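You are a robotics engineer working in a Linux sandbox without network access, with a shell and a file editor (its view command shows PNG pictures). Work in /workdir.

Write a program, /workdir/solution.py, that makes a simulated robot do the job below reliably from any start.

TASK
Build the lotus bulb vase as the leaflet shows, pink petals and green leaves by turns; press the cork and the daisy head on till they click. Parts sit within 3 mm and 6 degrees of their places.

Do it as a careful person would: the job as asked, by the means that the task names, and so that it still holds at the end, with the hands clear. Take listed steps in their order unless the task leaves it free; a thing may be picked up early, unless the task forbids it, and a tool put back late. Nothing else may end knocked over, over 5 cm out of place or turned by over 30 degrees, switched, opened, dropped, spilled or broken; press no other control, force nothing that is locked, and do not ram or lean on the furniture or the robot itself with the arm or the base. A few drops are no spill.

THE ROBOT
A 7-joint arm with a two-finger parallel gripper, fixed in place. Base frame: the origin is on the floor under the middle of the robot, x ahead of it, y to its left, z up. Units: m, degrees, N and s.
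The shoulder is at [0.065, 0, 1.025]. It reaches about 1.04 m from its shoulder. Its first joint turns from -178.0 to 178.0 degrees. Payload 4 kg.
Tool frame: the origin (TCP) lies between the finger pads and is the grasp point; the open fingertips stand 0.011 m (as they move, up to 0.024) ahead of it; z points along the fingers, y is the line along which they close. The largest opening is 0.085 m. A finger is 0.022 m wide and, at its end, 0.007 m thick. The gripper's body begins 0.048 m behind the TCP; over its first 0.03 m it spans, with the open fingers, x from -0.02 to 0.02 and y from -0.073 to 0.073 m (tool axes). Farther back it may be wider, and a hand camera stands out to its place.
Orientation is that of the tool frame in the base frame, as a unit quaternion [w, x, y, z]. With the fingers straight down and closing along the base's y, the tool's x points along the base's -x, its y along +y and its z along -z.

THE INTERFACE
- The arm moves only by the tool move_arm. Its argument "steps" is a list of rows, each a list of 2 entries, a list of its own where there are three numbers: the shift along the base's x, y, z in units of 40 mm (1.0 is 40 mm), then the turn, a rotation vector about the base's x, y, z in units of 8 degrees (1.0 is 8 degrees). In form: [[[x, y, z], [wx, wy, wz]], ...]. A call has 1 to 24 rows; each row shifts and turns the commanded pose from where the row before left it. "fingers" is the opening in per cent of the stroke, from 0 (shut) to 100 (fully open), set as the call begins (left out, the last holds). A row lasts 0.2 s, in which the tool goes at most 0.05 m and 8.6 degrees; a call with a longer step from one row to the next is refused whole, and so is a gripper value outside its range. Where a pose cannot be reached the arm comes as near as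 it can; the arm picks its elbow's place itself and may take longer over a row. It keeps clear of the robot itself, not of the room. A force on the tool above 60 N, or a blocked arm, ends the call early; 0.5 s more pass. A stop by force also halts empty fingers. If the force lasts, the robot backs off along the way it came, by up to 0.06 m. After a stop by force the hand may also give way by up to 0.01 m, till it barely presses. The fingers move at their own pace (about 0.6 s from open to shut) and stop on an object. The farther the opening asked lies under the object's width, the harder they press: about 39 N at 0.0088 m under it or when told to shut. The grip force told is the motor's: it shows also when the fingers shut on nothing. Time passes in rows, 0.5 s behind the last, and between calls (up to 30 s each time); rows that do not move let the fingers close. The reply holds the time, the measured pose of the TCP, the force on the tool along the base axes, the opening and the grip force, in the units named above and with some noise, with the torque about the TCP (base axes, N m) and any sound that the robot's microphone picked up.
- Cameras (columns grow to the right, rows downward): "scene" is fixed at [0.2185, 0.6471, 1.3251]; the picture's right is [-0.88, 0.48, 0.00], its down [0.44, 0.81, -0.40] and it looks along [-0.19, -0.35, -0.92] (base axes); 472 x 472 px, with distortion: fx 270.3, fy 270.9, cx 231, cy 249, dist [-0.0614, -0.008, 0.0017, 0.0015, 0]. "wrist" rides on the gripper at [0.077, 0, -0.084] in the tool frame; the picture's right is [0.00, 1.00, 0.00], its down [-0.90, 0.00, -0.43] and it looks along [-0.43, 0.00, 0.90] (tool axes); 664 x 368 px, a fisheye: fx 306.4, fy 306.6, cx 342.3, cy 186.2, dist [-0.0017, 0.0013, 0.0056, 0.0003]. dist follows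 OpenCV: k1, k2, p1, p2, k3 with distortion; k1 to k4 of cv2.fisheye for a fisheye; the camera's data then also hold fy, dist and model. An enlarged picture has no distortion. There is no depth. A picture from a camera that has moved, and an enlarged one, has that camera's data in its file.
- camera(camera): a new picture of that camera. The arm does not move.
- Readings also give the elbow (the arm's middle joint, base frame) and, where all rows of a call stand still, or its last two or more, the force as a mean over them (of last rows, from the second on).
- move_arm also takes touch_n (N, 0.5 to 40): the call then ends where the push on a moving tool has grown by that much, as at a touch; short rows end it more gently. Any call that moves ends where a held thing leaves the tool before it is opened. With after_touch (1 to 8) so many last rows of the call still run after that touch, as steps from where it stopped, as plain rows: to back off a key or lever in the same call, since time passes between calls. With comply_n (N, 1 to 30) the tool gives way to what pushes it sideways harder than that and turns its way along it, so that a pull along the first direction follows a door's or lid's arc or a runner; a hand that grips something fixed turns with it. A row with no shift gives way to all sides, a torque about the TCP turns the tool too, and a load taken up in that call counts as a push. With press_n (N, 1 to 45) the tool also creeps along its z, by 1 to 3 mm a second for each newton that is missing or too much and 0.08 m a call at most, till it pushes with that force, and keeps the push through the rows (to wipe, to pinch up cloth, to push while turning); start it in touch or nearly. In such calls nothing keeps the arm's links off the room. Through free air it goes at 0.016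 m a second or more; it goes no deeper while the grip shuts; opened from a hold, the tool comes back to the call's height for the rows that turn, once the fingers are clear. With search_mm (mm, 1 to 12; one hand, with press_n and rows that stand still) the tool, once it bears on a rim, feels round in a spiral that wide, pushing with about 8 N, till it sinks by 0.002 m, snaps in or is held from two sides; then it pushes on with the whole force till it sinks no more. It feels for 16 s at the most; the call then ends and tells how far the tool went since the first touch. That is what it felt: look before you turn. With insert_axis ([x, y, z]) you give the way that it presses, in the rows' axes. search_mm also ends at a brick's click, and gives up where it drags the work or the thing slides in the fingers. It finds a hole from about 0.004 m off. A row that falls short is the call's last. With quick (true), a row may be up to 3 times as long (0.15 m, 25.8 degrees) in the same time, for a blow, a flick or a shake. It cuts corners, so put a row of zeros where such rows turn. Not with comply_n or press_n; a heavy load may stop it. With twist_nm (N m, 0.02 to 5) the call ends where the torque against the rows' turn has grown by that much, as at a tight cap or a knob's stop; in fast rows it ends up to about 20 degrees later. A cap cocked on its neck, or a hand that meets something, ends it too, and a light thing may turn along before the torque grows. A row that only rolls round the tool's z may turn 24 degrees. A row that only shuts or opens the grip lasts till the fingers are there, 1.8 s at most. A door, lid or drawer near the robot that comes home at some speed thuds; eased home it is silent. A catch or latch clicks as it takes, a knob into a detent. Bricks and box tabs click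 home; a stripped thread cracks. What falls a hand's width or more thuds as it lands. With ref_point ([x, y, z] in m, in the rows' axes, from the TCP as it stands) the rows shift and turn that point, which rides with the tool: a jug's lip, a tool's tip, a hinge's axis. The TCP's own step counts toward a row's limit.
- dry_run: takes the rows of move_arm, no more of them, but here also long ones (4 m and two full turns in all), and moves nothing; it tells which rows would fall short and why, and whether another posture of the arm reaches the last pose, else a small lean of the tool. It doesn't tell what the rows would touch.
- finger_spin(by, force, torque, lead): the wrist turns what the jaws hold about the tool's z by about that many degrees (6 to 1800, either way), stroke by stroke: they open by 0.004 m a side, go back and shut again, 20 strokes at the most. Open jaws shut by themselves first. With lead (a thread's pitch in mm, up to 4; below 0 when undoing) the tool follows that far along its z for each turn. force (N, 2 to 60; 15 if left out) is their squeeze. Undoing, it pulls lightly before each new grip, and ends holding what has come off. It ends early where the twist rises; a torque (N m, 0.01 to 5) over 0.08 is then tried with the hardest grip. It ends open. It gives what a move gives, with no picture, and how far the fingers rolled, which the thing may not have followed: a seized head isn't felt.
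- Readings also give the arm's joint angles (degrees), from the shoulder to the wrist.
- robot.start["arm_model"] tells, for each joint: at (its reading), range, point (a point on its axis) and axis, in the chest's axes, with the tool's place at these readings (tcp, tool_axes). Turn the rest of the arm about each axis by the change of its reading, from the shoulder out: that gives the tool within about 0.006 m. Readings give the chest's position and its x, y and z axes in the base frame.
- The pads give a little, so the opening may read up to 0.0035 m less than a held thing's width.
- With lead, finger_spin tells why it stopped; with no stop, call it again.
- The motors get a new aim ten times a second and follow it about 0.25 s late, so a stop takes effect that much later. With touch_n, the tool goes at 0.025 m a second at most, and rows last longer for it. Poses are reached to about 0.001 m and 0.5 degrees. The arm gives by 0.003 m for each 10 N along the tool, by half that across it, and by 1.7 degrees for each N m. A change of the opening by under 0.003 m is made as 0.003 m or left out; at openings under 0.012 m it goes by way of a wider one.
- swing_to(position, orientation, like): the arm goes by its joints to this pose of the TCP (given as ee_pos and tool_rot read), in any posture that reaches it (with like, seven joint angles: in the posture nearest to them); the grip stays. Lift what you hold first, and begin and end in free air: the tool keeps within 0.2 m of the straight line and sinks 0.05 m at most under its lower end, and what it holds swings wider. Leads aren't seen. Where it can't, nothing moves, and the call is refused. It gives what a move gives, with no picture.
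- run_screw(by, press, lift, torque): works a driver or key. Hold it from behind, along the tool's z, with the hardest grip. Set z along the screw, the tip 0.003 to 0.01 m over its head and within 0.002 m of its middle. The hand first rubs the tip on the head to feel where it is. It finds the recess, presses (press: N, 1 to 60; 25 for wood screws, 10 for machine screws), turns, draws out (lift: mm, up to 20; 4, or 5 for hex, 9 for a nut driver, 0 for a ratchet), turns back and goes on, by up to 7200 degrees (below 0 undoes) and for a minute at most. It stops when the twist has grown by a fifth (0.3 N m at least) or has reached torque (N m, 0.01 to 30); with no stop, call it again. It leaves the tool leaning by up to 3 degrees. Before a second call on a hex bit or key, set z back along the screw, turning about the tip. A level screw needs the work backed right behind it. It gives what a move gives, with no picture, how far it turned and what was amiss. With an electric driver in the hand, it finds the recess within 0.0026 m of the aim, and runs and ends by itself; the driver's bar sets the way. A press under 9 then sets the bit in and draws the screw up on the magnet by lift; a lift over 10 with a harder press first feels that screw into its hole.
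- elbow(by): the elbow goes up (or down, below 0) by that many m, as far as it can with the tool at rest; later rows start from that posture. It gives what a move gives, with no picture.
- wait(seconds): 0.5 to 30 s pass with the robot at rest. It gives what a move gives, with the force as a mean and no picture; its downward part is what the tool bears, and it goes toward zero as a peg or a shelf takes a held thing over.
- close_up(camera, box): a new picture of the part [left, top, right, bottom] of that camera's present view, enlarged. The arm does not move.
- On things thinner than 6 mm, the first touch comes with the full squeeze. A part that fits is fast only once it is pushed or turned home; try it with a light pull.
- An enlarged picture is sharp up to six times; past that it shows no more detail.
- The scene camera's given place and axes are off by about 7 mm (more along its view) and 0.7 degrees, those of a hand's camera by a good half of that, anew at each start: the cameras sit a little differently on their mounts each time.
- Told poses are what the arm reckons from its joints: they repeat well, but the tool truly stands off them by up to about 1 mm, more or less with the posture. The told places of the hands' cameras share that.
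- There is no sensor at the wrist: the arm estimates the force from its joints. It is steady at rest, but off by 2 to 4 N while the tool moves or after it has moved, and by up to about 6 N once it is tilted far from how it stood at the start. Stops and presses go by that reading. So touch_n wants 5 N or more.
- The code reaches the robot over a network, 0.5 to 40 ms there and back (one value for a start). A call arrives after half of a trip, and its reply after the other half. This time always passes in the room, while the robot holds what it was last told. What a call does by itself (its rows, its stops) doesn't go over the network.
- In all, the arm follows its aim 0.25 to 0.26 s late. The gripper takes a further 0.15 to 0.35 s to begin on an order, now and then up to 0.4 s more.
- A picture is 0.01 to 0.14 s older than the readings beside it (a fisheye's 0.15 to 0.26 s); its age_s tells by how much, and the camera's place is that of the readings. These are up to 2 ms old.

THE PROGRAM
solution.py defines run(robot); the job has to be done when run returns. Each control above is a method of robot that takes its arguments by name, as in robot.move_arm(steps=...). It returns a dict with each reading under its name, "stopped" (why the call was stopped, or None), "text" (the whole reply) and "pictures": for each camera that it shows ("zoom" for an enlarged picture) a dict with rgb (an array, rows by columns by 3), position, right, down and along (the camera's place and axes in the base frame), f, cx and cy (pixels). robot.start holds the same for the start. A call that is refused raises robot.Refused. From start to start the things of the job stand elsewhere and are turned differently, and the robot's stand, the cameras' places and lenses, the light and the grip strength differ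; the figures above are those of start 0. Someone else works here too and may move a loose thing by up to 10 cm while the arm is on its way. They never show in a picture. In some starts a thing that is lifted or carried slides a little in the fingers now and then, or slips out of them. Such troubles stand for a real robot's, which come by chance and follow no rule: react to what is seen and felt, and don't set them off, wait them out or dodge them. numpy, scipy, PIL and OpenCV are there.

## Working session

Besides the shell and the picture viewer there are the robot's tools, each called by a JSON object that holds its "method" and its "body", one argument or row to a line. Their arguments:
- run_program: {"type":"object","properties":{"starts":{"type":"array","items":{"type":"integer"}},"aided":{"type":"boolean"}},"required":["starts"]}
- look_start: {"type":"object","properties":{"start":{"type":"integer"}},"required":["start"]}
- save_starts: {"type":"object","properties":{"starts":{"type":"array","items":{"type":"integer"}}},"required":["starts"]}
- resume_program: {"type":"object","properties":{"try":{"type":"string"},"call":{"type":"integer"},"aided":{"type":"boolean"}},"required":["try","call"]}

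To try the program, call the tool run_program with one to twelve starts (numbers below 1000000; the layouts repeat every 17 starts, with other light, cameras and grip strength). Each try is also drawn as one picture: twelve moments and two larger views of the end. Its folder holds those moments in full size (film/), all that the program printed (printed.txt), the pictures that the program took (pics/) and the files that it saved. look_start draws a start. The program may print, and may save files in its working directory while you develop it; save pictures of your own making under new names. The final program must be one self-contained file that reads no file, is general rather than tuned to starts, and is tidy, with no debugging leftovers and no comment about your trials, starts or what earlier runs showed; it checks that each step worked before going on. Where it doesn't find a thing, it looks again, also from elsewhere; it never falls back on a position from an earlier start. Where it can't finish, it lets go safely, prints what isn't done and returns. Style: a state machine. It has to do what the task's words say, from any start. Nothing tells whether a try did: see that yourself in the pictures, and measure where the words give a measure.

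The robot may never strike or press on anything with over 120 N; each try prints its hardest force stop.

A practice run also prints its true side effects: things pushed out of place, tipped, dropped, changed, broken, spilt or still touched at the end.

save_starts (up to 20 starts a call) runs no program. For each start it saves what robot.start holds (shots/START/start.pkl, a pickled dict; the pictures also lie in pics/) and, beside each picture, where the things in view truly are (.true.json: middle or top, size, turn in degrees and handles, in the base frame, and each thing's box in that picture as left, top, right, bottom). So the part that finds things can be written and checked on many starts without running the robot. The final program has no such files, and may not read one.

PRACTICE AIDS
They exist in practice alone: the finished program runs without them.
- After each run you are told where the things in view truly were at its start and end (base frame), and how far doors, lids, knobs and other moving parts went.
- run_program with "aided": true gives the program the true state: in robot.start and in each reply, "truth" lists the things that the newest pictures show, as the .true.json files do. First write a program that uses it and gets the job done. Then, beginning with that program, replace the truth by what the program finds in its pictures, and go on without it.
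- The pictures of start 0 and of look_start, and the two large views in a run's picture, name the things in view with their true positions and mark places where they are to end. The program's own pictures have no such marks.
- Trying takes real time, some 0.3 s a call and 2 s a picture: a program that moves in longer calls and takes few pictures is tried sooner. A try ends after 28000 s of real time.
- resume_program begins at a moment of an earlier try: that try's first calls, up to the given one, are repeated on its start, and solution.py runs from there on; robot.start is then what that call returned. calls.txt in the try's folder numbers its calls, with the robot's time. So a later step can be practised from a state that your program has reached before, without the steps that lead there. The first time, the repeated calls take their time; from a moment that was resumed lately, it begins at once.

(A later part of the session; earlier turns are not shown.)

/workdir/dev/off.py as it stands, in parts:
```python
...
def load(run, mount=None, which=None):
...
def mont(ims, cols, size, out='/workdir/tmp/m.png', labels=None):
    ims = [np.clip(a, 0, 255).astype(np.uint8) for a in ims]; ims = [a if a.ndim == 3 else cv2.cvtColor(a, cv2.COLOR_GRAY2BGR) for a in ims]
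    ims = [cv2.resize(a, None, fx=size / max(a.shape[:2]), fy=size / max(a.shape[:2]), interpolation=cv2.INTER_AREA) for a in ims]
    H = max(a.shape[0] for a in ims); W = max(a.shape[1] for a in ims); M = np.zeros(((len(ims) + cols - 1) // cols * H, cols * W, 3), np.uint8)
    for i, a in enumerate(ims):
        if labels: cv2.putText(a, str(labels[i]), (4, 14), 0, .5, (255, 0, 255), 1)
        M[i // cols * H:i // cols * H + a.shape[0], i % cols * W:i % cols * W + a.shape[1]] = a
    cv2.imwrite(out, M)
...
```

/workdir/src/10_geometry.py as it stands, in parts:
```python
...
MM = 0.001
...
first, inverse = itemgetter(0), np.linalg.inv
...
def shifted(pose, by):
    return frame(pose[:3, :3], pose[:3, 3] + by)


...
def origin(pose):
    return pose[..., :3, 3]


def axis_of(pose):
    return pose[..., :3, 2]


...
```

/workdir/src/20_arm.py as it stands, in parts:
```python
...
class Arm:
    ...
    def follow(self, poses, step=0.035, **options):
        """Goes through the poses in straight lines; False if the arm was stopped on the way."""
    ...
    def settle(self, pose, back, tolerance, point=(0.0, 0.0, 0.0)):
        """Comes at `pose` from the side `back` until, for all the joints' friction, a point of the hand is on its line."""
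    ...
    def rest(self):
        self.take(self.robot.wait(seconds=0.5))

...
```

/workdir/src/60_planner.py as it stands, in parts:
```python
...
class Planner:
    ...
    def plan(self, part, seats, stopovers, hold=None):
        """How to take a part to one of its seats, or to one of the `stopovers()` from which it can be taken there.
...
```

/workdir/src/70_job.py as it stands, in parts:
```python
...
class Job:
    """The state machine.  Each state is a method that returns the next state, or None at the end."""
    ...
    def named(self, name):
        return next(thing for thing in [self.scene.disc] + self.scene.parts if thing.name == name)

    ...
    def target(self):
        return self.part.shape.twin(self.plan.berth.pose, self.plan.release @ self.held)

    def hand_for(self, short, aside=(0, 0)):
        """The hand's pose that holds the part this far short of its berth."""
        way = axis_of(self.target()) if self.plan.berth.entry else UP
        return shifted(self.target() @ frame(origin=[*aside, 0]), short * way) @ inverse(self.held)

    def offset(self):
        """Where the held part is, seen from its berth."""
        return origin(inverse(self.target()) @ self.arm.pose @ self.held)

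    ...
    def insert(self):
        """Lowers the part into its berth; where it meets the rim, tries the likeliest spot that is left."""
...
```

```bash
cd /workdir; cat dev/hooks.py dev/log.py dev/off.py ck.sh show.sh ins.py build.sh; ls runs; python3 ins.py 028_start4 028_start9
```

```text
# ---- dev hooks
import pickle, sys
np.set_printoptions(precision=2, suppress=True, linewidth=200)
_N = [0]
def _plain(o):
    return dict(rgb=o.rgb, fisheye=o.fisheye, focal=o.focal, centre=o.centre, hand=o.hand, opening=o.opening, mount=o.camera.mount,
                lens={k: v for k, v in o.camera.lens.items()} if o.fisheye else None)
_init = Shot.__init__
def _new(self, camera, picture):
    _init(self, camera, picture); _N[0] += 1; self.n = _N[0]
    d = _plain(self); d['rgb'] = cv2.imencode('.png', self.rgb)[1]
    if d['lens']: d['lens']['rgb'] = d['lens']['rgb'].shape
    pickle.dump(d, open('shot%03d.pkl' % self.n, 'wb'))
Shot.__init__ = _new
def overlay(shot, items, name):
    im = shot.rgb[:, :, ::-1].copy()
    for shape, pose in items:
        for u in shot.project(place(pose, shot.outline(shape, pose)[0])):
            cv2.circle(im, tuple(np.round(u * 16).astype(int).tolist()), 14, (255, 255, 0), -1, cv2.LINE_AA, 4)
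    cv2.imwrite('o%03d_%s.jpg' % (shot.n, name), im)

import time as _time, re as _re, functools as _ft
_LOG = open('log.txt', 'w'); _J = [None]; _C = [0]
def L(*a):
    print(*a, file=_LOG, flush=True)
class _Spy:
    def __init__(s, r): s.r = r
    def __getattr__(s, k):
        f = getattr(s.r, k)
        if k in ('start', 'Refused'): return f
        def g(**kw):
            _C[0] += 1
            r = f(**kw)
            if k == 'move_arm':
                opts = {a: b for a, b in kw.items() if a not in ('steps', 'insert_axis')}
                extra = [l for l in r['text'].split('\n') if not _re.match(r'(time|ee_pos|tool_rot|ft_force|torque|grip_width|grasp_force|joint angles|elbow|chest|joints allow|mean force|stopped)', l)]
                if r['stopped'] or extra or set(opts) - {'fingers'} or r['grasp_force'] > 5 and opts or abs(r['ft_force'][2]) > 8:
                    L('     #%d' % _C[0], len(kw['steps']), opts, 'z%.1f' % (r['ee_pos'][2] * 1000), 'F', r['ft_force'], 'w%.1f' % (r['grip_width'] * 1000), r['grasp_force'], '|', (r['stopped'] or '').split(';')[0], '|', ' '.join(extra)[:260])
            return r
        return g
def _wrap(cls, name, post):
    f = getattr(cls, name)
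    @_ft.wraps(f)
    def g(self, *a, **k):
        r = f(self, *a, **k); post(self, r, *a, **k); return r
    setattr(cls, name, g)
def _d(a, b):
    m = inverse(a) @ b
    return '%s mm %s deg' % (np.round(origin(m) * 1000, 2), np.round(np.degrees(turn_of(m[:3, :3])), 1))
_last = [None]
_wrap(Camera, 'enlarge', lambda s, r, *a, **k: _last.__setitem__(0, r))
def _post_measure(s, r, part, guesses, *a, **k):
    L('   measure', part.name, '%.2f/%.2f' % (r.merit, r.support), _d(guesses[0], r.pose), 'shot', _last[0].n); overlay(_last[0], [(part.shape, r.pose)], part.name.replace(' ', ''))
_wrap(Lookout, 'measure', _post_measure)
def _post_held(s, r, part, held):
    _post_measure(s, r, part, [s.arm.pose @ held]); pickle.dump((part.name, held, inverse(s.arm.pose) @ r.pose), open('held%03d.pkl' % _last[0].n, 'wb'))
_wrap(Lookout, 'measure_held', _post_held)
def _post_confirm(s, r, part, *a, **k):
    L('   confirm', part.name, r, '' if not r else '%s tilt %.1f moved %s' % (np.round(part.shape.middle(part.pose) * 1000, 1), tilt_of(part.pose), np.round((part.shape.middle(part.pose) - part.last) * 1000, 1)), 'shot', _last[0].n)
    if r: overlay(_last[0], [(part.shape, part.pose)], 'c_' + part.name.replace(' ', ''))
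_wrap(Lookout, 'confirm', _post_confirm)
_wrap(Lookout, 'enter', lambda s, r, *a: L('   missing', [p.name for p in s.scene.parts if p.pose is None]))
_wrap(Planner, 'plan', lambda s, r, part, *a, **k: L('   plan w%.0f cost %.2f lean %.0f->%.0f roll %.0f->%.0f final %s' % (r.grip.width * 1000, r.grip.cost, -1 if r.hand is None else between(-axis_of(r.hand), UP), between(-axis_of(r.release), UP), s.arm.posture(r.release if r.hand is None else r.hand)[4], s.arm.posture(r.release)[4], (r.berth.base.name, r.berth.seat)), np.round(origin(r.grip.hand) * 1000, 1)))
_fit0 = fit
def fit(shape, guess, *a, **k):
    r = _fit0(shape, guess, *a, **k)
    if isinstance(shape, Disc): L('   disc %.2f' % r[1], _d(guess, r[0]), 'shot', _last[0].n)
    return r
def _state(job):
    sc = job.scene; things = [sc.disc, sc.leaflet] + sc.boards + sc.parts
    return dict(things=[{k: v for k, v in vars(t).items() if k != 'shape'} for t in things], table=sc.table, mount=job.camera.mount, white=job.lookout.white,
                seated={sc.parts.index(p): s.seat for p, s in job.seated.items()}, shoulder=job.arm.shoulder, links=job.arm.links, aim=job.arm.aim, n=_N[0], call=_C[0], lens=job.camera.lens)
def _restore(job, d):
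    sc = job.scene
    for t, v in zip([sc.disc, sc.leaflet] + sc.boards + sc.parts, d['things']): vars(t).update(v)
    sc.table = d['table']; job.camera.mount = d['mount']; job.lookout.white = d['white']; job.seated = {}
    for i, s in d['seated'].items(): job.seated[sc.parts[i]] = next(b for b in job.free_seats(sc.parts[i].name) if b.seat == s)
    job.arm.aim = d['aim']; _N[0] = d['n']; _C[0] = d['call']
def _logged(name):
    f = getattr(Job, name)
    @_ft.wraps(f)
    def g(self, *a):
        L('%s %s #%d cpu %.0f' % (name.upper(), self.part.name if self.part else '', _C[0], _time.process_time()), *a)
        if name == 'recover': print('SETBACK', _C[0], *a)
        if name == 'choose':
            d = _state(self); d['lens'] = dict(d['lens'], rgb=np.zeros(d['lens']['rgb'].shape[:2] + (0,))); pickle.dump(d, open('ck%03d.pkl' % _C[0], 'wb'))
            if len(self.seated) >= globals().get('STOP_AFTER', 99): return None
        if name in ('release', 'recover') and self.plan is not None and self.held is not None: L('   short %.2f' % (self.offset()[2] * 1000))
        _J[0] = self
        r = f(self, *a)
        if name == 'check' and self.part.pose is not None: L('   off', _d(self.part.shape.twin(self.plan.berth.pose, self.part.pose), self.part.pose))
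        return r
    setattr(Job, name, g)
for _n in 'survey choose locate approach grasp carry align set_down insert press push_home release check inspect leave recover back_out give_up'.split():
    if hasattr(Job, _n): _logged(_n)
_run0 = run
def run(robot):
    if 'CHECKPOINT' in globals():
        import base64; d = pickle.loads(base64.b64decode(CHECKPOINT))
        def _ainit(s, r):
            s.robot = r; s.clicked = False; s.shoulder = d['shoulder']; s.links = d['links']; s.take(r.wait(seconds=.5)); s.aim = s.pose
        def _cinit(s, arm): s.arm = arm; s.lens = d['lens']
        Arm.__init__ = _ainit; Camera.__init__ = _cinit
        def _survey(self): _restore(self, d); return self.choose
        Job.survey = _survey
    _run0(_Spy(robot)); print('calls', _C[0], 'shots', _N[0], 'cpu %.0f' % _time.process_time())

_follow0 = Arm.follow
def _follow(self, poses, **k):
    r = _follow0(self, poses, **k); j = _J[0]
    if 'touch_n' in k and j and j.held is not None and j.plan.berth.entry:
        L('       at', np.round(j.offset() * 1000, 1), 'aim', np.round(origin(inverse(j.target()) @ poses[-1] @ j.held)[:2] * 1000, 1))
    return r
Arm.follow = _follow
# offline helpers: load saved shots as Shot objects
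import sys, glob, pickle, types, time
src = ''.join(open(f).read() for f in sorted(glob.glob('/workdir/src/*.py')))
open('/workdir/tmp/sol.py', 'w').write(src); sys.path.insert(0, '/workdir/tmp')
from sol import *
import sol
np.set_printoptions(precision=2, suppress=True, linewidth=200)
class FakeCam(Camera):
    def __init__(s, mount): s.mount = mount; s.lens = None
def load(run, mount=None, which=None):
    cam = FakeCam(mount); shots = {}
    for f in sorted(glob.glob(run + '/shot*.pkl')):
        n = int(f[-7:-4])
        d = pickle.load(open(f, 'rb'))
        if d['lens']: cam.lens = d['lens']
        if which is not None and n not in which: continue
        s = Shot.__new__(Shot); s.rgb = cv2.imdecode(d['rgb'], 1); s.n = n
        s.camera = cam if mount is not None else FakeCam(d['mount']); s.camera.lens = cam.lens
        s.image = cv2.GaussianBlur(s.rgb.astype(np.float32), (0, 0), 0.9); s.size = np.array(s.rgb.shape[1::-1])
        for k in ('fisheye', 'focal', 'centre', 'hand', 'opening'): setattr(s, k, d[k])
        s.extra = d; s.mask = None; s.echoes = []; shots[n] = s
    return shots
def draw(shot, items, im=None, col=(255, 255, 0), screen=None):
    im = shot.rgb[:, :, ::-1].copy() if im is None else im
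    for shape, pose in items:
        for u in shot.project(place(pose, shot.outline(shape, pose, screen)[0])):
            cv2.circle(im, tuple(np.round(u * 16).astype(int).tolist()), 12, col, -1, cv2.LINE_AA, 4)
    return im
def mont(ims, cols, size, out='/workdir/tmp/m.png', labels=None):
    ims = [np.clip(a, 0, 255).astype(np.uint8) for a in ims]; ims = [a if a.ndim == 3 else cv2.cvtColor(a, cv2.COLOR_GRAY2BGR) for a in ims]
    ims = [cv2.resize(a, None, fx=size / max(a.shape[:2]), fy=size / max(a.shape[:2]), interpolation=cv2.INTER_AREA) for a in ims]
    H = max(a.shape[0] for a in ims); W = max(a.shape[1] for a in ims); M = np.zeros(((len(ims) + cols - 1) // cols * H, cols * W, 3), np.uint8)
    for i, a in enumerate(ims):
        if labels: cv2.putText(a, str(labels[i]), (4, 14), 0, .5, (255, 0, 255), 1)
        M[i // cols * H:i // cols * H + a.shape[0], i % cols * W:i % cols * W + a.shape[1]] = a
    cv2.imwrite(out, M)
def scene_at(run, call):
    """Scene, white and checkpoint dict of the last checkpoint at or before a call."""
    f = [f for f in sorted(glob.glob(run + '/ck*.pkl'), key=lambda f: int(f.split('ck')[-1][:-4])) if int(f.split('ck')[-1][:-4]) <= call][-1]
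    d = pickle.load(open(f, 'rb')); sc = Scene(); sc.table = d['table']
    for t, v in zip([sc.disc, sc.leaflet] + sc.boards + sc.parts, d['things']): vars(t).update(v)
    return sc, d['white'], d
#!/bin/bash
# ck.sh RUN CALL [extra dev files] -> solution.py that restores the checkpoint (use resume_program try=RUN call=CALL)
cd /workdir; run=$1; call=$2; shift 2
echo "CHECKPOINT = '$(base64 -w0 runs/$run/ck$(printf %03d $call).pkl)'" > tmp/ck.py
./build.sh dev/hooks.py dev/log.py tmp/ck.py "$@"
#!/bin/bash
# show.sh RUN from_regex [n]: compact log
sed -n "/$2/,\$p" /workdir/runs/$1/log.txt | sed -e "s/stopped in row \([0-9]*\): the force on the tool changed by as much as was asked/TOUCH \1/" -e "s/{'touch_n': \([0-9]*\)}/t\1/" -e 's/ cpu [0-9]*//' -e 's/  */ /g' | awk '/^ at /{printf "%s",$0; next}{printf "\n%s",$0}' | cut -c1-190 | head -${3:-60}
# ins.py RUN...: one line per insertion
import sys,re
for run in sys.argv[1:]:
    print('==',run); out=''
    for l in open(f'/workdir/runs/{run}/log.txt'):
        l=re.sub(r'\[ +','[',re.sub(' +',' ',l.strip()))
        if l.startswith('CARRY'): out+='\n'+l.split('#')[0][6:]+lean; seen=False
        elif l.startswith('plan'): lean=l.split()[5]
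        elif l.startswith('measure') and out and not seen and 'seen' in dir(): seen=True; m=re.search(r'(\S+/\S+) (\[.*?\]).*shot (\d+)',l); out+=f' #{m[3]} {m[1]} {m[2]}:'
        elif l.startswith('at '): out+=' '+re.sub(r'\] aim \[','|',l[3:])
        elif l.startswith('RECOVER'): out+=' FAIL '+l.split(' ',5)[-1][-30:]
        elif l.startswith('measure'): last=re.search(r'(\S+/\S+)',l)[1]
        elif l.startswith('off'): out+=' => '+last+l[3:].replace(' mm','').replace(' deg','')
    print(out.strip())
#!/bin/bash
# build.sh [dev files...]  -> solution.py
cd /workdir; cat src/*.py "$@" > solution.py; python3 -m py_compile solution.py
002_start1
003_start5
004_start5
005_start5
006_start1
008_start1
009_start1
009_start14
010_start0
010_start9
011_start13
012_start3
013_start1
014_start5
015_start22
016_start17
016_start18
016_start19
016_start20
016_start23
016_start24
016_start25
016_start27
016_start28
016_start30
016_start31
016_start33
017_start5
018_start5
019_start5
020_start5
021_start5
022_start5
023_start5
024_start11
024_start4
024_start9
025_start11
026_start11
027_start11
027_start4
027_start9
028_start11
028_start4
028_start9
== 028_start4
large ring 0->0 #18 0.63/0.90 [0.08 -0.01 0.03]: [-0.1 0.3 0.6|0. 0.] => 0.83/0.94 [0.17 0.8 0.89] [-0.1 0. 0.4]
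bulb 0->0 #24 0.81/0.48 [-0.58 -0.22 -0.03]: [-0.4 -0.1 0.3|-0. 0.] => 0.79/0.56 [0.08 0.49 0.56] [0.1 0.4 -0. ]
small ring 0->0 #30 0.69/0.79 [-0.42 -0.52 0.02]: [-0.3 -0.4 -0.5|-0. -0.] => 0.61/1.00 [0.62 0.61 1.69] [-0.3 0.6 -0.4]
cork 0->0 #39 0.77/0.88 [0.38 -0.25 0.02]: [0.3 -0.1 0.3|-0. -0.] => 0.85/0.80 [0.15 -0.09 2.25] [0.2 0.1 -0. ] => 0.87/0.93 [0.19 -0.27 -0.4 ] [0.6 0.2 -0. ]
petal 2->20 #50 0.78/0.82 [0.06 -1.31 0.01]: [0.1 0.2 13.4|0. 0.] [-0.4 -0.8 -0.4|0. -0.6] => 0.81/0.85 [-0.24 -0.32 -0.86] [-4.1 0.1 -0.6]
petal 8->25 #56 0.95/0.87 [0.26 -1.64 -0.05]: [0.3 -0.2 11.8|0. 0.] [0.3 -0.4 10.6|0. 0.6] [0.2 -0.3 10.5|0. 0.6] [0.2 -0.3 10.5|0. 0.6] [0.2 -0. 11.7|0. 0.9] [-0.2 0.5 12.6|0. 0.9] [0.3 -1.7 16.1|0. -1.2] [0. 0.5 1.4|0. 1.2] [-0.1 0.5 1.3|0. 1.2] [0.1 0.4 1.3|0. 1.2] => 0.94/0.91 [0.05 0.41 0.5 ] [4.1 0. -0.2]
petal 9->10 #62 0.99/0.69 [-0.09 -0.03 0.05]: [-0.2 0.3 12.9|0. 0.] [-0.1 -0.5 13.1|0. -0.6] [0.3 0.3 12.5|0. 0.9] [0.2 0.5 12.7|0. 1.2] [-0.2 -0.1 13.2|0. -1.2] [0.4 -1.4 13.4|0. -1.2] [-0.3 1. 13.5|0. 1.5] FAIL the petal does not go in
petal 9->10 #65 0.98/0.80 [-0.11 -0.67 -0.01]: [0.6 0.5 0.4|-0. -0.] => 0.94/0.92 [0.29 -0.11 0.97] [-3.2 -0.2 0.1]
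petal 18->5 #71 1.00/0.81 [0.19 0.38 0.06]: [-0.5 -0.1 0.3|-0. -0.] => 0.64/0.71 [-0.13 -0.1 -0.09] [-4.4 -0.1 0.4]
leaf 9->30 #77 0.83/0.82 [0.04 -0.69 0.01]: [0.3 0.3 0.4|0. -0.] => 0.72/0.84 [0.01 -0.13 -0.28] [-4.5 0.4 0. ]
leaf 10->30 #83 0.80/0.87 [-0.14 0.73 -0.03]: [0. 0.4 0.7|0. -0.] => 0.74/0.87 [0.09 -0.25 0.14] [-3.9 -0.1 0.3]
leaf 1->20 FAIL where it should (no way there)
leaf 1->20 FAIL where it should (no way there)
leaf 1->20 FAIL where it should (no way there)
leaf 1->20 #89 0.95/0.94 [0.01 -0.75 0.02]: [-0.5 -0.9 0.6|-0. -0.] => 0.83/0.90 [0.09 0.21 0.33] [3.6 0. 0.2]
leaf 11->10 #95 0.96/0.91 [-0.17 -0.44 0.04]: [-0. -0.4 0.2|-0. -0.] => 0.58/0.74 [0.18 0.03 -0.06] [4.4 -0.1 -0.7]
stem 0->0 #101 0.79/0.45 [0.21 -0.6 0. ]: [0.6 0.3 -0.2|-0. 0.] => 0.67/0.81 [-0.06 0.22 -0.15] [-0.2 -0.2 -0. ]
daisy 10->10 #109 0.76/0.79 [0.53 0.38 0.11]: [0.5 -0.3 7.2|0. 0.] [0.1 0.2 7.6|-0.3 0.3] [-0.2 -0.3 6.9|-0.6 -0.3] [-0.2 0.4 7.2|-0.6 0.6] [-0.8 0.8 7.3|-1.2 0. ] [1.2 -0. 7.5|0.9 0.6] [-0.5 0.1 7.4|-0.9 -0.6] FAIL the daisy does not go in
daisy 10->10 #114 0.75/0.81 [0.04 0.08 0.02]: [0.4 -0.2 6.9|-0. -0.] [-0.1 0.6 7.6|-0.3 0.3] [-0.3 -0.4 7.3|-0.6 -0.3] [1.7 0.5 7.5|0.9 0.6] [-0.6 0.5 7.5|-0.9 0.3] [0.9 -0.2 7.5|0.6 0.9] [0.1 -1.2 7.3|-0. -1.2] FAIL the daisy does not go in
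daisy 10->10 #119 0.77/0.82 [0. -0.07 -0.01]: [0.5 -0.1 6.9|0. -0.] [-0.6 -0.4 7.3|-0.6 -0. ] [-0.1 0.3 7.6|-0.3 0.6] [0.6 -0.8 7.3|0.3 -0.9] [0.4 0.7 7.4|0.6 0.9] [-0.3 0.4 7.6|-0.9 0.6] [-0.8 0.2 7.7|-1.2 0.3] FAIL the daisy does not go in
daisy 10->10 #124 0.75/0.80 [0.09 0.08 0.02]: [0.7 -0.3 7.8|-0. 0.] [-0.2 -0.2 7.3|-0.3 -0. ] [0. -0. 7.7|-0. 0.6] [0.2 0.6 8.8|0. 0.9] [-0.8 0.4 8.8|-0.9 0.6] [0.1 -0.7 8.7|0. -1.2] [-0. -1.1 8.7|-0.9 -0.9] FAIL the daisy does not go in
== 028_start9
large ring 0->0 #18 0.61/0.83 [0.11 0.03 0.01]: [0.2 -0.4 -0.1|0. 0.] => 0.80/0.92 [0.07 0.59 1.1 ] [-0.1 -0. 0.3]
bulb 0->0 #24 0.80/0.54 [0.42 0.42 0.01]: [0.6 -0.6 0.4|0. -0.] => 0.83/0.54 [0.36 -0.44 1.11] [-0.2 -0.4 0. ]
small ring 0->0 #30 0.69/0.98 [0.79 0.73 1.7 ]: [0.2 0.4 0.3|0. -0.] => 0.55/0.98 [0.48 0.53 1.41] [-0.2 -0. 0.5]
cork 0->0 #39 0.72/0.84 [-0.07 -0.35 0.01]: [0.3 -0.2 0.5|0. 0.] => 0.74/0.76 [0. -0.53 0.6 ] [0.7 0.1 -0. ] => 0.77/0.86 [0.08 -0.28 -0.55] [0.7 -0.2 -0. ]
petal 8->15 #50 0.83/0.82 [-0.16 -1.6 -0.06]: [0.4 -0.5 11.1|0. -0.] [0.3 0.8 14.7|0. 0.6] [0.2 -0.5 7. |0. -0.] [0.2 -0.6 0.2|0. -0.] => 0.85/0.85 [0.33 -0.36 -0.91] [-4.2 0. 0.6]
petal 2->20 #56 0.63/0.83 [0.01 -1.47 0.01]: [-0.5 -0.6 0.6|0. -0.] => 0.83/0.84 [-0.33 -0.76 0.13] [-4.8 -0. -0. ]
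petal 2->25 #62 0.77/0.81 [0.18 -1.58 0.09]: [0.3 -1. 0.1|0. 0.] => 0.84/0.90 [0.33 -0.61 0.27] [-4.8 0.1 -0.4]
petal 18->5 #68 0.82/0.80 [0.36 -0.8 -0.19]: [0.3 -1.1 0. |-0. 0.] => 0.92/0.94 [0.32 -0.12 0.77] [-3.1 0. -0.2]
leaf 9->30 #74 0.77/0.94 [-0.14 -0.91 0.06]: [-0.6 0.1 13.8|-0. -0.] [-0.5 -0.4 0.8|0. -0.6] => 0.75/0.97 [-0.72 0.04 0.32] [-4.2 -0.1 0.2]
leaf 14->35 #80 0.76/0.95 [-0.04 -1.16 0.1 ]: [-0.8 0. 13.9|-0. -0.] [0. -0.7 4.2|-0. -0.6] [-0.3 -0.5 0.6|-0. -0.6] => 0.63/0.89 [-0.09 -0.42 0.39] [-4.8 -0.2 -0.1]
leaf 9->30 #86 0.84/0.90 [0.16 -1.42 0.13]: [-0.4 0. 4.2|-0. -0.] [-0.6 0.1 1.2|-0. -0.] [-0.6 0.2 0.8|-0. -0.] => 0.61/0.97 [-0.21 -0.3 0.53] [-5. -0.2 0.4]
leaf 9->30 #92 0.78/0.82 [-0.21 0.94 0.03]: [0.7 0.5 11.2|0. -0.] [0.1 0.3 11.9|0. -0.3] [0.2 0.1 12. |-0. -0.6] [-0.1 -1.5 14.7|0. -0.9] [0. 0. 12.9|-0. -0.6] [0. -0.5 13.7|0. -0.9] [-0.1 0.9 12.5|0. 1.2] FAIL the leaf does not go in
leaf 9->30 #95 0.84/0.86 [0.15 0.48 -0.01]: [0.3 0.8 2.8|-0. -0.] [-0.4 0.7 0.1|-0. -0.] => 0.80/0.89 [-0.12 0.65 0.32] [5. -0.1 0.1]
stem 0->0 #101 0.73/0.77 [0.5 -0.07 0. ]: [0.3 0.2 -0.2|-0. -0.] => 0.66/0.79 [-0.24 0.25 -0.05] [0. -0.1 0. ]
daisy 0->0 #109 0.65/0.69 [-0.19 -0.2 0.05]: [0.5 0.4 5.6|-0. 0.] [-0.2 -0.2 5.7|-0.3 -0.3] [-0.8 0.6 5.2|-0.6 0.6] [1. -0.6 4.3|0.6 -0.6] [0.4 -0.4 4.3|0.6 -0.6] [1.2 -0.5 3.4|0.6 -0.6] FAIL the cork is not where it was FAIL he daisy is nowhere to be seen FAIL he daisy is nowhere to be seen FAIL he daisy is nowhere to be seen
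```

```bash
cd /workdir; ./show.sh 028_start9 "CARRY daisy" 50; ls runs/028_start9 | tail -50 | tr '\n' ' '; ls runs/028_start9/ck* runs/028_start4/ck* runs/028_start11/ck* | tr '\n' ' '
```

```text
CARRY daisy #592
 measure daisy 0.65/0.69 [-0.19 -0.2 0.05] mm [ 0.1 0.2 -0.1] deg shot 109
 measure bulb 0.71/0.91 [-0.12 0.02 -0.05] mm [-0. -0. 0.] deg shot 110
 measure cork 0.63/0.78 [-0.01 0.1 -0.14] mm [ 0. 0. -0.] deg shot 111
 measure stem 0.77/0.82 [ 0.04 -0.01 -0. ] mm [-0.1 -0. 0. ] deg shot 112
INSERT daisy #600
 #610 12 t5 z993.0 F [0.6, -1.4, 1.1] w16.7 49.2 | TOUCH 9 |  at [0.5 0.4 5.6] aim [-0. 0.]
 #615 12 t5 z993.1 F [-0.4, 0.4, 1.0] w16.7 49.7 | TOUCH 9 |  at [-0.2 -0.2 5.7] aim [-0.3 -0.3]
 #625 12 t5 z992.6 F [-1.2, -1.1, 0.7] w16.7 50.1 | TOUCH 9 |  at [-0.8 0.6 5.2] aim [-0.6 0.6]
 #628 12 t5 z991.7 F [-0.5, -0.3, 0.7] w16.7 50.1 | TOUCH 11 |  at [ 1. -0.6 4.3] aim [ 0.6 -0.6]
 #629 6 t6 z991.7 F [-0.9, -0.6, 0.9] w16.7 49.6 | TOUCH 6 |  at [ 0.4 -0.4 4.3] aim [ 0.6 -0.6]
 #630 6 t8 z990.8 F [-0.7, -0.1, -0.7] w16.7 49.3 | TOUCH 6 |  at [ 1.2 -0.5 3.4] aim [ 0.6 -0.6]
RELEASE daisy #630
 short 3.37
CHECK daisy #633
 measure bulb 0.69/0.86 [ 0.27 -0.1 -0.05] mm [0. 0.1 0. ] deg shot 113
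 measure cork 0.31/0.80 [-0.1 0. 0.02] mm [-0. -0. -0.] deg shot 114
RECOVER daisy #636 the cork is not where it was
CHOOSE daisy #638
LOCATE daisy #638
 missing ['daisy']
 missing ['daisy']
 missing ['daisy']
 missing ['daisy']
 missing ['daisy']
 missing ['daisy']
 missing ['daisy']
 missing ['daisy']
 missing ['daisy']
 missing ['daisy']
 missing ['daisy']
 missing ['daisy']
 missing ['daisy']
 missing ['daisy']
 missing ['daisy']
 missing ['daisy']
 missing ['daisy']
 missing ['daisy']
 missing ['daisy']
 missing ['daisy']
 missing ['daisy']
 missing ['daisy']
 missing ['daisy']
 missing ['daisy']
 missing ['daisy']
 missing ['daisy']
 missing ['daisy']
 missing ['daisy']
 missing ['daisy']
shot222.pkl shot223.pkl shot224.pkl shot225.pkl shot226.pkl shot227.pkl shot228.pkl shot229.pkl shot230.pkl shot231.pkl shot232.pkl shot233.pkl shot234.pkl shot235.pkl shot236.pkl shot237.pkl shot238.pkl shot239.pkl shot240.pkl shot241.pkl shot242.pkl shot243.pkl shot244.pkl shot245.pkl shot246.pkl shot247.pkl shot248.pkl shot249.pkl shot250.pkl shot251.pkl shot252.pkl shot253.pkl shot254.pkl shot255.pkl shot256.pkl shot257.pkl shot258.pkl shot259.pkl shot260.pkl shot261.pkl shot262.pkl shot263.pkl shot264.pkl shot265.pkl shot266.pkl shot267.pkl shot268.pkl shot269.pkl shot270.pkl solution.py runs/028_start11/ck047.pkl runs/028_start11/ck072.pkl runs/028_start11/ck098.pkl runs/028_start11/ck125.pkl runs/028_start11/ck184.pkl runs/028_start11/ck198.pkl runs/028_start11/ck237.pkl runs/028_start11/ck267.pkl runs/028_start11/ck312.pkl runs/028_start11/ck320.pkl runs/028_start11/ck325.pkl runs/028_start4/ck047.pkl runs/028_start4/ck072.pkl runs/028_start4/ck103.pkl runs/028_start4/ck131.pkl runs/028_start4/ck195.pkl runs/028_start4/ck236.pkl runs/028_start4/ck323.pkl runs/028_start4/ck419.pkl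 runs/028_start4/ck448.pkl runs/028_start4/ck486.pkl runs/028_start4/ck514.pkl runs/028_start4/ck542.pkl runs/028_start4/ck574.pkl runs/028_start4/ck602.pkl runs/028_start9/ck052.pkl runs/028_start9/ck076.pkl runs/028_start9/ck107.pkl runs/028_start9/ck135.pkl runs/028_start9/ck199.pkl runs/028_start9/ck246.pkl runs/028_start9/ck284.pkl runs/028_start9/ck312.pkl runs/028_start9/ck342.pkl runs/028_start9/ck381.pkl runs/028_start9/ck419.pkl runs/028_start9/ck450.pkl runs/028_start9/ck548.pkl runs/028_start9/ck583.pkl runs/028_start9/ck638.pkl runs/028_start9/ck803.pkl runs/028_start9/ck971.pkl 
```

```bash
cd /workdir; ./show.sh 028_start4 "APPROACH daisy" 40; cat runs/028_start9/printed.txt | tail -40
```

```text
APPROACH daisy #602
 plan w17 cost 0.05 lean 10->10 roll 19->41 final ('stem', 0) [-3.6 0. 35.7]
 confirm daisy True [718.1 334.5 771.2] tilt 1.0 moved [ 0.1 -0.1 -0.1] shot 107
GRASP daisy #606
 #608 5 t7 z799.3 F [-2.0, 0.6, 0.3] w32.8 0.1 | | 
 #616 2 t7 z795.1 F [-2.3, 1.2, 0.0] w32.8 0.0 | | 
 #617 3 {'fingers': 9.411764705882353} z796.2 F [-1.0, 1.5, 2.0] w16.8 21.9 | | 
CARRY daisy #618
 measure daisy 0.76/0.79 [0.53 0.38 0.11] mm [ 0.2 -0.1 -0.7] deg shot 109
 measure bulb 0.62/0.82 [0.23 0.18 0.01] mm [-0. 0.1 -0. ] deg shot 110
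 measure cork 0.65/0.83 [ 0.03 -0.01 -0.1 ] mm [-0. 0. 0.] deg shot 111
 measure stem 0.89/0.77 [-0.07 -0.08 -0. ] mm [ 0. -0.2 0. ] deg shot 112
INSERT daisy #626
 #634 12 t5 z995.1 F [-1.7, 0.6, 1.2] w16.8 21.7 | TOUCH 7 |  at [ 0.5 -0.3 7.2] aim [0. 0.]
 #639 12 t5 z995.5 F [-2.2, 1.4, 2.9] w16.8 20.9 | TOUCH 6 |  at [0.1 0.2 7.6] aim [-0.3 0.3]
 #642 12 t5 z994.8 F [-1.1, 1.0, 1.4] w16.8 21.3 | TOUCH 9 |  at [-0.2 -0.3 6.9] aim [-0.6 -0.3]
 #651 12 t5 z995.1 F [-1.7, 1.6, 1.8] w16.8 21.3 | TOUCH 9 |  at [-0.2 0.4 7.2] aim [-0.6 0.6]
 #657 12 t5 z995.2 F [-2.0, 0.1, 2.6] w16.8 20.7 | TOUCH 8 |  at [-0.8 0.8 7.3] aim [-1.2 0. ]
 #667 12 t5 z995.4 F [-2.8, 0.8, 2.5] w16.8 21.5 | TOUCH 8 |  at [ 1.2 -0. 7.5] aim [0.9 0.6]
 #677 12 t5 z995.4 F [-1.7, 1.5, 1.8] w16.8 21.3 | TOUCH 8 |  at [-0.5 0.1 7.4] aim [-0.9 -0.6]
RECOVER daisy #678 the daisy does not go in
 short 11.24
CARRY daisy #679
 measure daisy 0.75/0.81 [0.04 0.08 0.02] mm [ 0.1 -0. -0.4] deg shot 114
 measure bulb 0.60/0.84 [-0.32 -0.18 0.03] mm [ 0. -0.1 0. ] deg shot 115
 measure cork 0.68/0.82 [-0.2 -0.14 -0.08] mm [-0. -0. -0.] deg shot 116
 measure stem 0.88/0.75 [ 0.03 -0.05 0.01] mm [0.1 0.1 0. ] deg shot 117
INSERT daisy #687
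 #697 12 t5 z994.8 F [-2.0, 0.9, 1.8] w16.8 21.3 | TOUCH 9 |  at [ 0.4 -0.2 6.9] aim [-0. -0.]
 #701 12 t5 z995.5 F [-1.4, 1.2, 0.4] w16.8 21.4 | TOUCH 8 |  at [-0.1 0.6 7.6] aim [-0.3 0.3]
 #704 12 t5 z995.2 F [-3.3, 1.5, 1.6] w16.8 21.7 | TOUCH 7 |  at [-0.3 -0.4 7.3] aim [-0.6 -0.3]
 #714 12 t5 z995.4 F [-0.9, 1.0, 2.1] w16.8 21.7 | TOUCH 9 |  at [1.7 0.5 7.5] aim [0.9 0.6]
 #724 12 t5 z995.4 F [-1.7, -0.4, 1.9] w16.8 21.5 | TOUCH 8 |  at [-0.6 0.5 7.5] aim [-0.9 0.3]
 #729 12 t5 z995.4 F [-3.1, -0.1, 3.1] w16.8 21.2 | TOUCH 8 |  at [ 0.9 -0.2 7.5] aim [0.6 0.9]
 #738 12 t5 z995.2 F [-2.1, 1.9, 1.0] w16.8 21.4 | TOUCH 8 |  at [ 0.1 -1.2 7.3] aim [-0. -1.2]
RECOVER daisy #739 the daisy does not go in
 short 11.53
CARRY daisy #740
 measure daisy 0.77/0.82 [ 0. -0.07 -0.01] mm [-0.1 -0. -0.4] deg shot 119
SETBACK 524 the leaf does not go in
SETBACK 636 the cork is not where it was
SETBACK 801 the daisy is nowhere to be seen
SETBACK 969 the daisy is nowhere to be seen
SETBACK 1139 the daisy is nowhere to be seen
calls 1139 shots 270 cpu 233
```

```bash
cd /workdir; ls runs/028_start9 | grep -v "shot\|^ck" | tr '\n' ' '; ls runs/028_start9/pics | tail -5; python3 - <<'E'
import sys; sys.path.insert(0,'dev')
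from off import *
S=load('runs/028_start9',which=[107,109,112,113,114,115]); T=load('runs/028_start4',which=[109,112,127])
mont([s.rgb[:,:,::-1] for s in list(S.values())+list(T.values())],3,500,labels=list(S)+list(T))
E
```

```text
calls.txt film film.png held018.pkl held024.pkl held030.pkl held039.pkl held050.pkl held056.pkl held062.pkl held068.pkl held074.pkl held080.pkl held086.pkl held092.pkl held095.pkl held101.pkl held109.pkl log.txt o016_c_largering.jpg o018_largering.jpg o021_largering.jpg o022_c_bulb.jpg o024_bulb.jpg o027_bulb.jpg o028_c_smallring.jpg o030_smallring.jpg o032_bulb.jpg o034_bulb.jpg o035_smallring.jpg o036_c_cork.jpg o037_c_cork.jpg o039_cork.jpg o041_bulb.jpg o043_bulb.jpg o044_cork.jpg o046_bulb.jpg o047_cork.jpg o048_c_petal.jpg o050_petal.jpg o053_petal.jpg o054_c_petal.jpg o056_petal.jpg o059_petal.jpg o060_c_petal.jpg o062_petal.jpg o065_petal.jpg o066_c_petal.jpg o068_petal.jpg o071_petal.jpg o072_c_leaf.jpg o074_leaf.jpg o077_leaf.jpg o078_c_leaf.jpg o080_leaf.jpg o083_leaf.jpg o084_c_leaf.jpg o086_leaf.jpg o089_leaf.jpg o090_c_leaf.jpg o092_leaf.jpg o095_leaf.jpg o098_leaf.jpg o099_c_stem.jpg o101_stem.jpg o102_bulb.jpg o103_cork.jpg o104_bulb.jpg o105_cork.jpg o106_stem.jpg o107_c_daisy.jpg o109_daisy.jpg o110_bulb.jpg o111_cork.jpg o112_stem.jpg o113_bulb.jpg o114_cork.jpg pics printed.txt solution.py 991_zoom.png
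994_zoom.json
994_zoom.png
997_zoom.json
997_zoom.png
```

View /workdir/tmp/m.png

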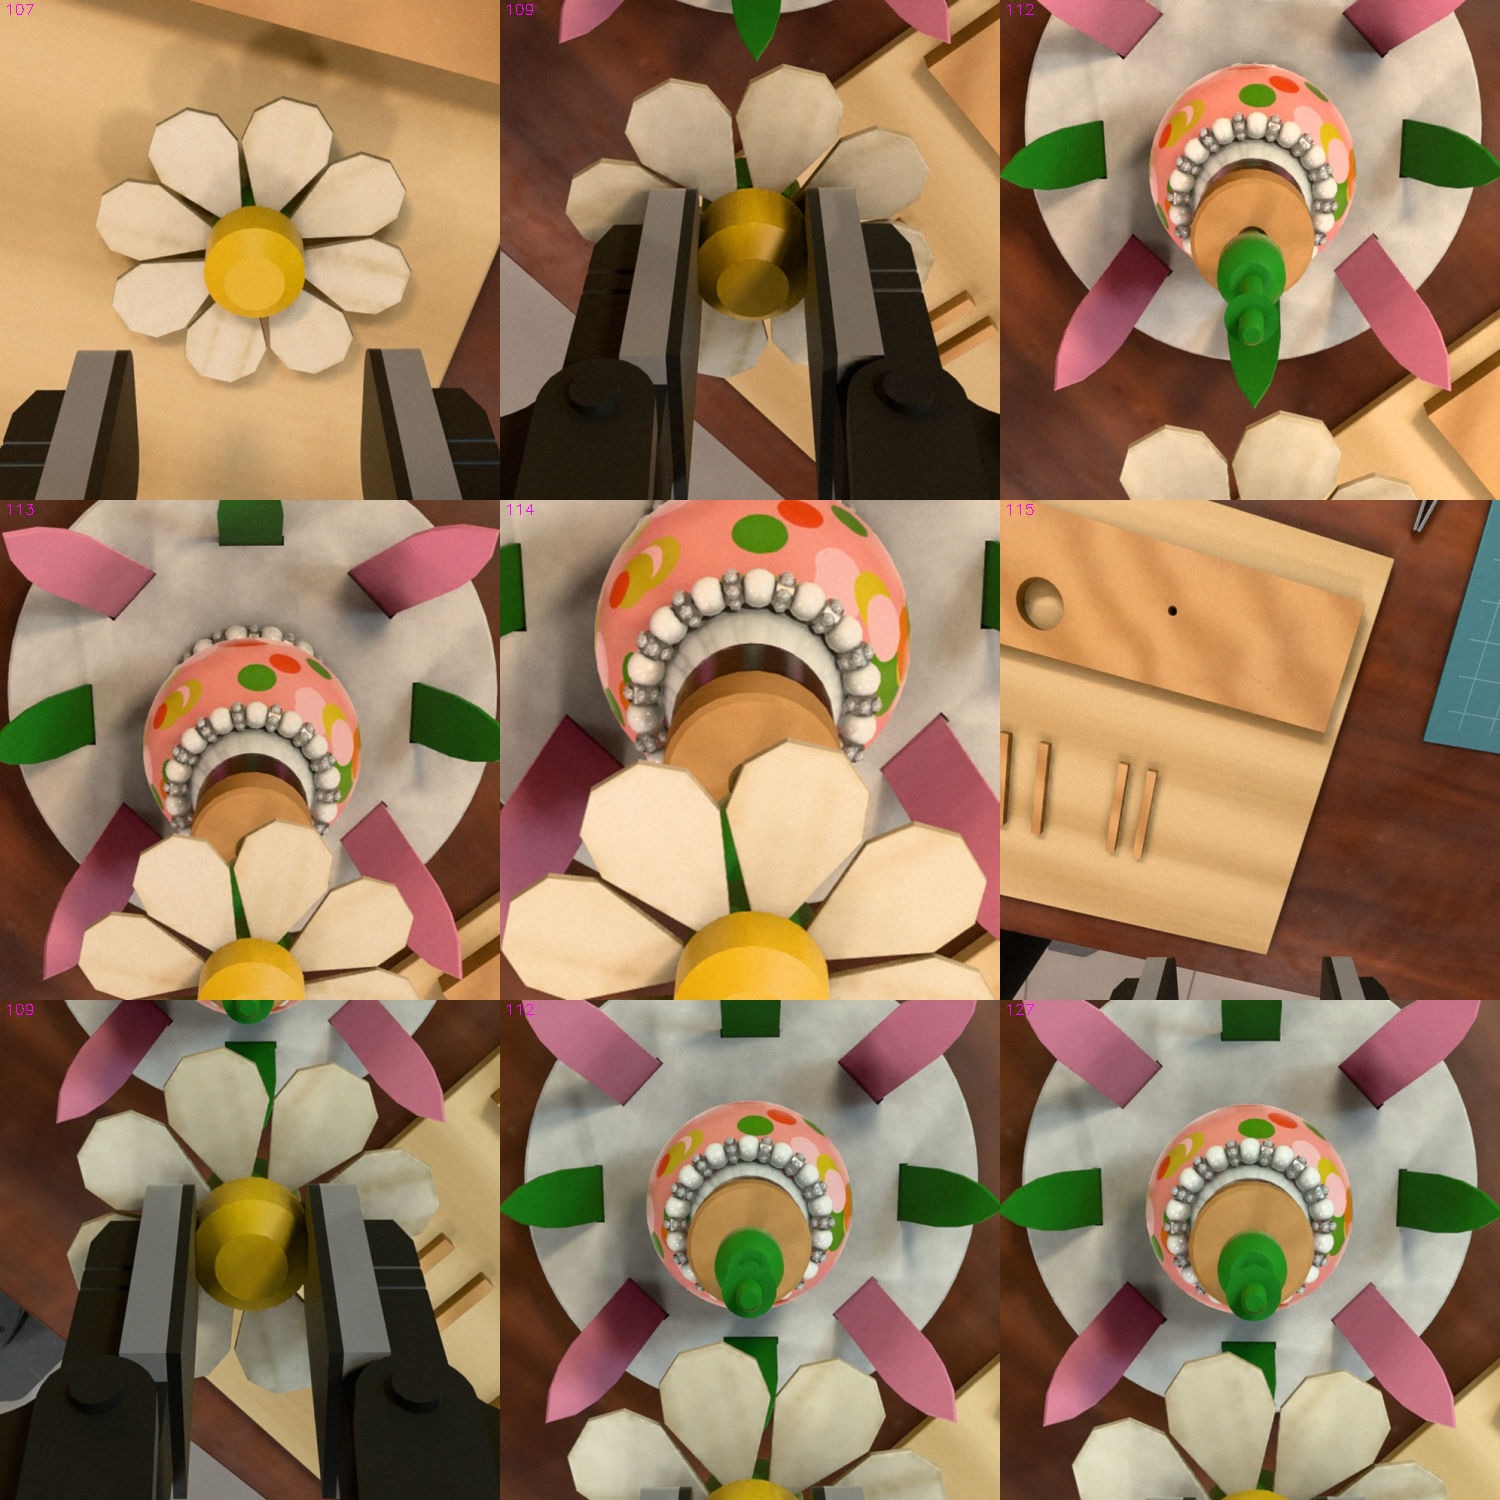

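```bash
cd /workdir; ls shots/0 shots/0/pics; python3 -c "
import json
d=json.load(open('shots/0/pics/000_scene.true.json'))
print(json.dumps(d)[:3000])"; cat dev/t_probe.py; cat dev/t_press.py
```

```text
shots/0:
pics
start.pkl

shots/0/pics:
000_scene.json
000_scene.png
000_scene.true.json
000_wrist.json
000_wrist.png
000_wrist.true.json
{"time_s": 0.0, "things": [{"name": "slotted lotus disc", "centre": [0.407, 0.462, 0.774], "size": [0.15, 0.15, 0.028], "yaw": 140.0, "tilt": 0, "foot_top_z": [0.76, 0.788], "box": [66, 286, 144, 364]}, {"name": "pink craft stick petal", "centre": [0.111, 0.598, 0.812], "size": [0.018, 0.002, 0.088], "yaw": 48.0, "tilt": 3, "foot_top_z": [0.768, 0.856]}, {"name": "green craft stick leaf", "centre": [0.184, 0.532, 0.801], "size": [0.018, 0.002, 0.066], "yaw": 48.0, "tilt": 0, "foot_top_z": [0.768, 0.834]}, {"name": "green craft stick leaf", "centre": [0.147, 0.566, 0.801], "size": [0.018, 0.002, 0.066], "yaw": 48.0, "tilt": 0, "foot_top_z": [0.768, 0.834]}, {"name": "pink craft stick petal", "centre": [0.222, 0.498, 0.812], "size": [0.018, 0.002, 0.088], "yaw": 48.0, "tilt": 3, "foot_top_z": [0.768, 0.856], "box": [188, 283, 197, 300]}, {"name": "green craft stick leaf", "centre": [0.163, 0.659, 0.801], "size": [0.018, 0.002, 0.066], "yaw": 48.0, "tilt": 0, "foot_top_z": [0.768, 0.834]}, {"name": "pink craft stick petal", "centre": [0.276, 0.557, 0.812], "size": [0.018, 0.002, 0.088], "yaw": 48.0, "tilt": 3, "foot_top_z": [0.768, 0.856], "box": [174, 327, 186, 339]}, {"name": "large pearl ring", "centre": [0.46, 0.269, 0.779], "size": [0.055, 0.052, 0.008], "yaw": -45.0, "tilt": 0, "foot_top_z": [0.775, 0.783], "box": [44, 243, 68, 266]}, {"name": "dabbed bulb", "centre": [0.566, 0.405, 0.823], "size": [0.06, 0.06, 0.11], "yaw": 107.0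, "tilt": 0, "foot_top_z": [0.768, 0.878], "box": [-22, 314, 32, 349]}, {"name": "small pearl ring", "centre": [0.509, 0.219, 0.778], "size": [0.044, 0.042, 0.006], "yaw": -45.0, "tilt": 0, "foot_top_z": [0.775, 0.781], "box": [21, 238, 41, 255]}, {"name": "flower stem", "centre": [0.597, 0.301, 0.807], "size": [0.013, 0.013, 0.078], "yaw": -45.0, "tilt": 0, "foot_top_z": [0.768, 0.846], "box": [-25, 285, 1, 295]}, {"name": "cork", "centre": [0.663, 0.171, 0.772], "size": [0.027, 0.027, 0.022], "yaw": 66.0, "tilt": 67, "foot_top_z": [0.751, 0.792], "box": [-38, 253, -24, 266]}, {"name": "daisy head", "centre": [0.435, 0.157, 0.775], "size": [0.056, 0.056, 0.022], "yaw": 100.0, "tilt": 27, "foot_top_z": [0.747, 0.802], "box": [44, 206, 69, 220]}, {"name": "petal board", "centre": [0.192, 0.579, 0.769], "size": [0.24, 0.26, 0.018], "yaw": -42.0, "tilt": 0, "foot_top_z": [0.76, 0.778], "box": [148, 253, 296, 411]}]}

PETAL.grips = (); PETAL.allow(38, 18, [6], np.arange(-40, 41, 10), side=90)
def _probe(self):
    arm, fitting = self.arm, self.fitting
    seat = self.hand_for(0) @ self.held
    axis = axis_of(seat); sgn = np.sign(seat[:3, 1] @ (origin(seat) - origin(self.scene.disc.pose)))
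    X, Y = seat[:3, 0] * sgn, seat[:3, 1] * sgn
    def where():
        d = origin(arm.pose @ self.held) - origin(seat)
        return 'x%5.2f y%5.2f in%5.2f' % (d @ X / MM, d @ Y / MM, (fitting.entry - d @ axis) / MM)
    arm.follow([self.hand_for(fitting.entry + 8 * MM)], step=5 * MM)
    for dx, dy in [(0, y) for y in (-3.6, -2.4, -1.6, -1.2, -.8, -.4, 0, .4, .8, 1.2, 1.6, 2.4, 3.6)] + [(x, 0) for x in (-2.4, -1.6, -.8, .8, 1.6, 2.4)]:
        off = (dx * X + dy * Y) * MM
        above = shifted(self.hand_for(fitting.entry + 2 * MM), off)
        arm.follow([above], step=2 * MM)
        arm.settle(above, 0.15 * MM, origin(self.held), axis)
        a = where(); f0 = arm.force
        arm.follow([shifted(self.hand_for(fitting.entry - 7 * MM), off)], step=0.7 * MM, touch_n=5)
        b = where(); f = arm.force - f0
        print('%4.1f %4.1f | %s -> %s' % (dx, dy, a, b), 'T' if arm.stopped else ' ', np.round([f @ X, f @ Y, f @ axis], 1))
        if dy in (-3.6, -.8, .8, 3.6): self.camera.zoom(origin(arm.pose @ self.held), 0.02)
        arm.follow([shifted(arm.aim, axis * (fitting.entry + 2 * MM - self.short()))], step=2 * MM)
    arm.follow([self.hand_for(fitting.entry + 14 * MM)], step=4 * MM); arm.rest()
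    self.lookout.measure(self.part, [arm.pose @ self.held], (3, 0.4, 3, 1, 6, 4), arm.pose)
    self.sight(self.scene.disc)
Job.insert = _probe
def run(robot):
    np.set_printoptions(precision=2, suppress=True)
    arm = Arm(robot); arm.grip(0); arm.follow([shifted(arm.pose, UP * (.901 + .0243 + .003 - arm.pose[2, 3]))], step=.01); P0 = arm.pose; total = np.zeros(3); out = []; keys = set()
    def tell(r): return [(t['name'][:6], t['foot_top_z'], t['tilt']) for t in r['truth'] if t['name'] in ('cork', 'dabbed bulb')]
    for k in range(32):
        miss = (origin(P0) - origin(arm.pose)) * [1, 1, 0]; rot = np.degrees(turn_of(P0[:3, :3] @ arm.pose[:3, :3].T))
        step = 0.8 * miss - UP * 2 * MM; total += step
        r = robot.move_arm(steps=[[(step / .04).tolist(), (0.6 * rot / 8).tolist()], STILL, STILL]); arm.take(r)
        out.append('%.1f:%.0f' % ((origin(arm.pose) - origin(P0))[2] * 1000, r['mean force'][2] if 'mean force' in r else -1))
        out += [l for l in r['text'].split('\n') if l.split(':')[0] not in ('time','ee_pos','tool_rot','ft_force','mean force','torque','grip_width','grasp_force','joint angles','elbow','chest position','chest axes') and 'joints allow' not in l] + [str(set(r) - keys)] * bool(k and set(r) - keys); keys = set(r)
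        if arm.force[2] > 38 or r['stopped']: break
    print(' '.join(out), total * 1000, tell(r))
    back = origin(arm.pose) - origin(P0) - total
    r = robot.move_arm(steps=[[(back / 8 / .04).tolist(), [0, 0, 0]]] * 8 + [STILL] * 2); print(r['ee_pos'], r['ft_force'], tell(r))
    r = robot.move_arm(steps=[[[0, 0, .05], [0, 0, 0]]] * 3 + [STILL] * 2); print(r['ee_pos'], r['ft_force'], tell(r))
```

```bash
cd /workdir; cat > dev/t_daisy.py <<'E'

def _probe(self):
    arm, berth, back = self.arm, self.plan.berth, axis_of(self.target())
    stem = self.named('stem')
    print('stem', origin(stem.pose) * 1000, axis_of(stem.pose) * 57.3, 'hand x in target', (inverse(self.target()) @ arm.pose)[:3, 0])
    arm.follow([self.hand_for(berth.entry + 7 * MM)], step=5 * MM)
    pts = [(0, 0)] + [(r * np.cos(a), r * np.sin(a)) for r in (1.5, 3) for a in np.radians(np.arange(0, 360, 45))] + [(0, 0)]
    for k, (dx, dy) in enumerate(pts):
        aside = np.array([dx, dy]) * MM
        above = self.hand_for(berth.entry + 2 * MM, aside)
        arm.follow([shifted(above, 3.9 * MM * back), above], step=1.5 * MM)
        arm.settle(above, back, 0.25 * MM, origin(self.held))
        f0 = arm.force
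        arm.follow([self.hand_for(berth.spare - 2.5 * MM, aside)], step=MM, touch_n=5)
        print('%4.1f %4.1f' % (dx, dy), self.offset() * 1000, arm.force - f0)
        if k == len(pts) - 1: break
        arm.follow([shifted(arm.aim, (berth.entry + 4 * MM - self.offset()[2]) * back)], step=2 * MM)
    for k in range(14):
        arm.follow([shifted(arm.pose, -(k + 1) * 1.0 * MM * back)], step=2 * MM); arm.rest()
        print(self.offset() * 1000, arm.force - f0, arm.clicked)
        if arm.clicked or (arm.force - f0)[2] > 20: break
    arm.follow([shifted(arm.pose, 0 * back)], step=2 * MM)
    r = self.arm.robot.camera(camera='scene'); print([(t['name'], t['centre'], t['tilt']) for t in r['truth'] if t['name'][:5] in ('daisy', 'flowe')])
Job.insert = _probe
E
./ck.sh 028_start4 602 dev/t_daisy.py
```

```text
(no output)
```

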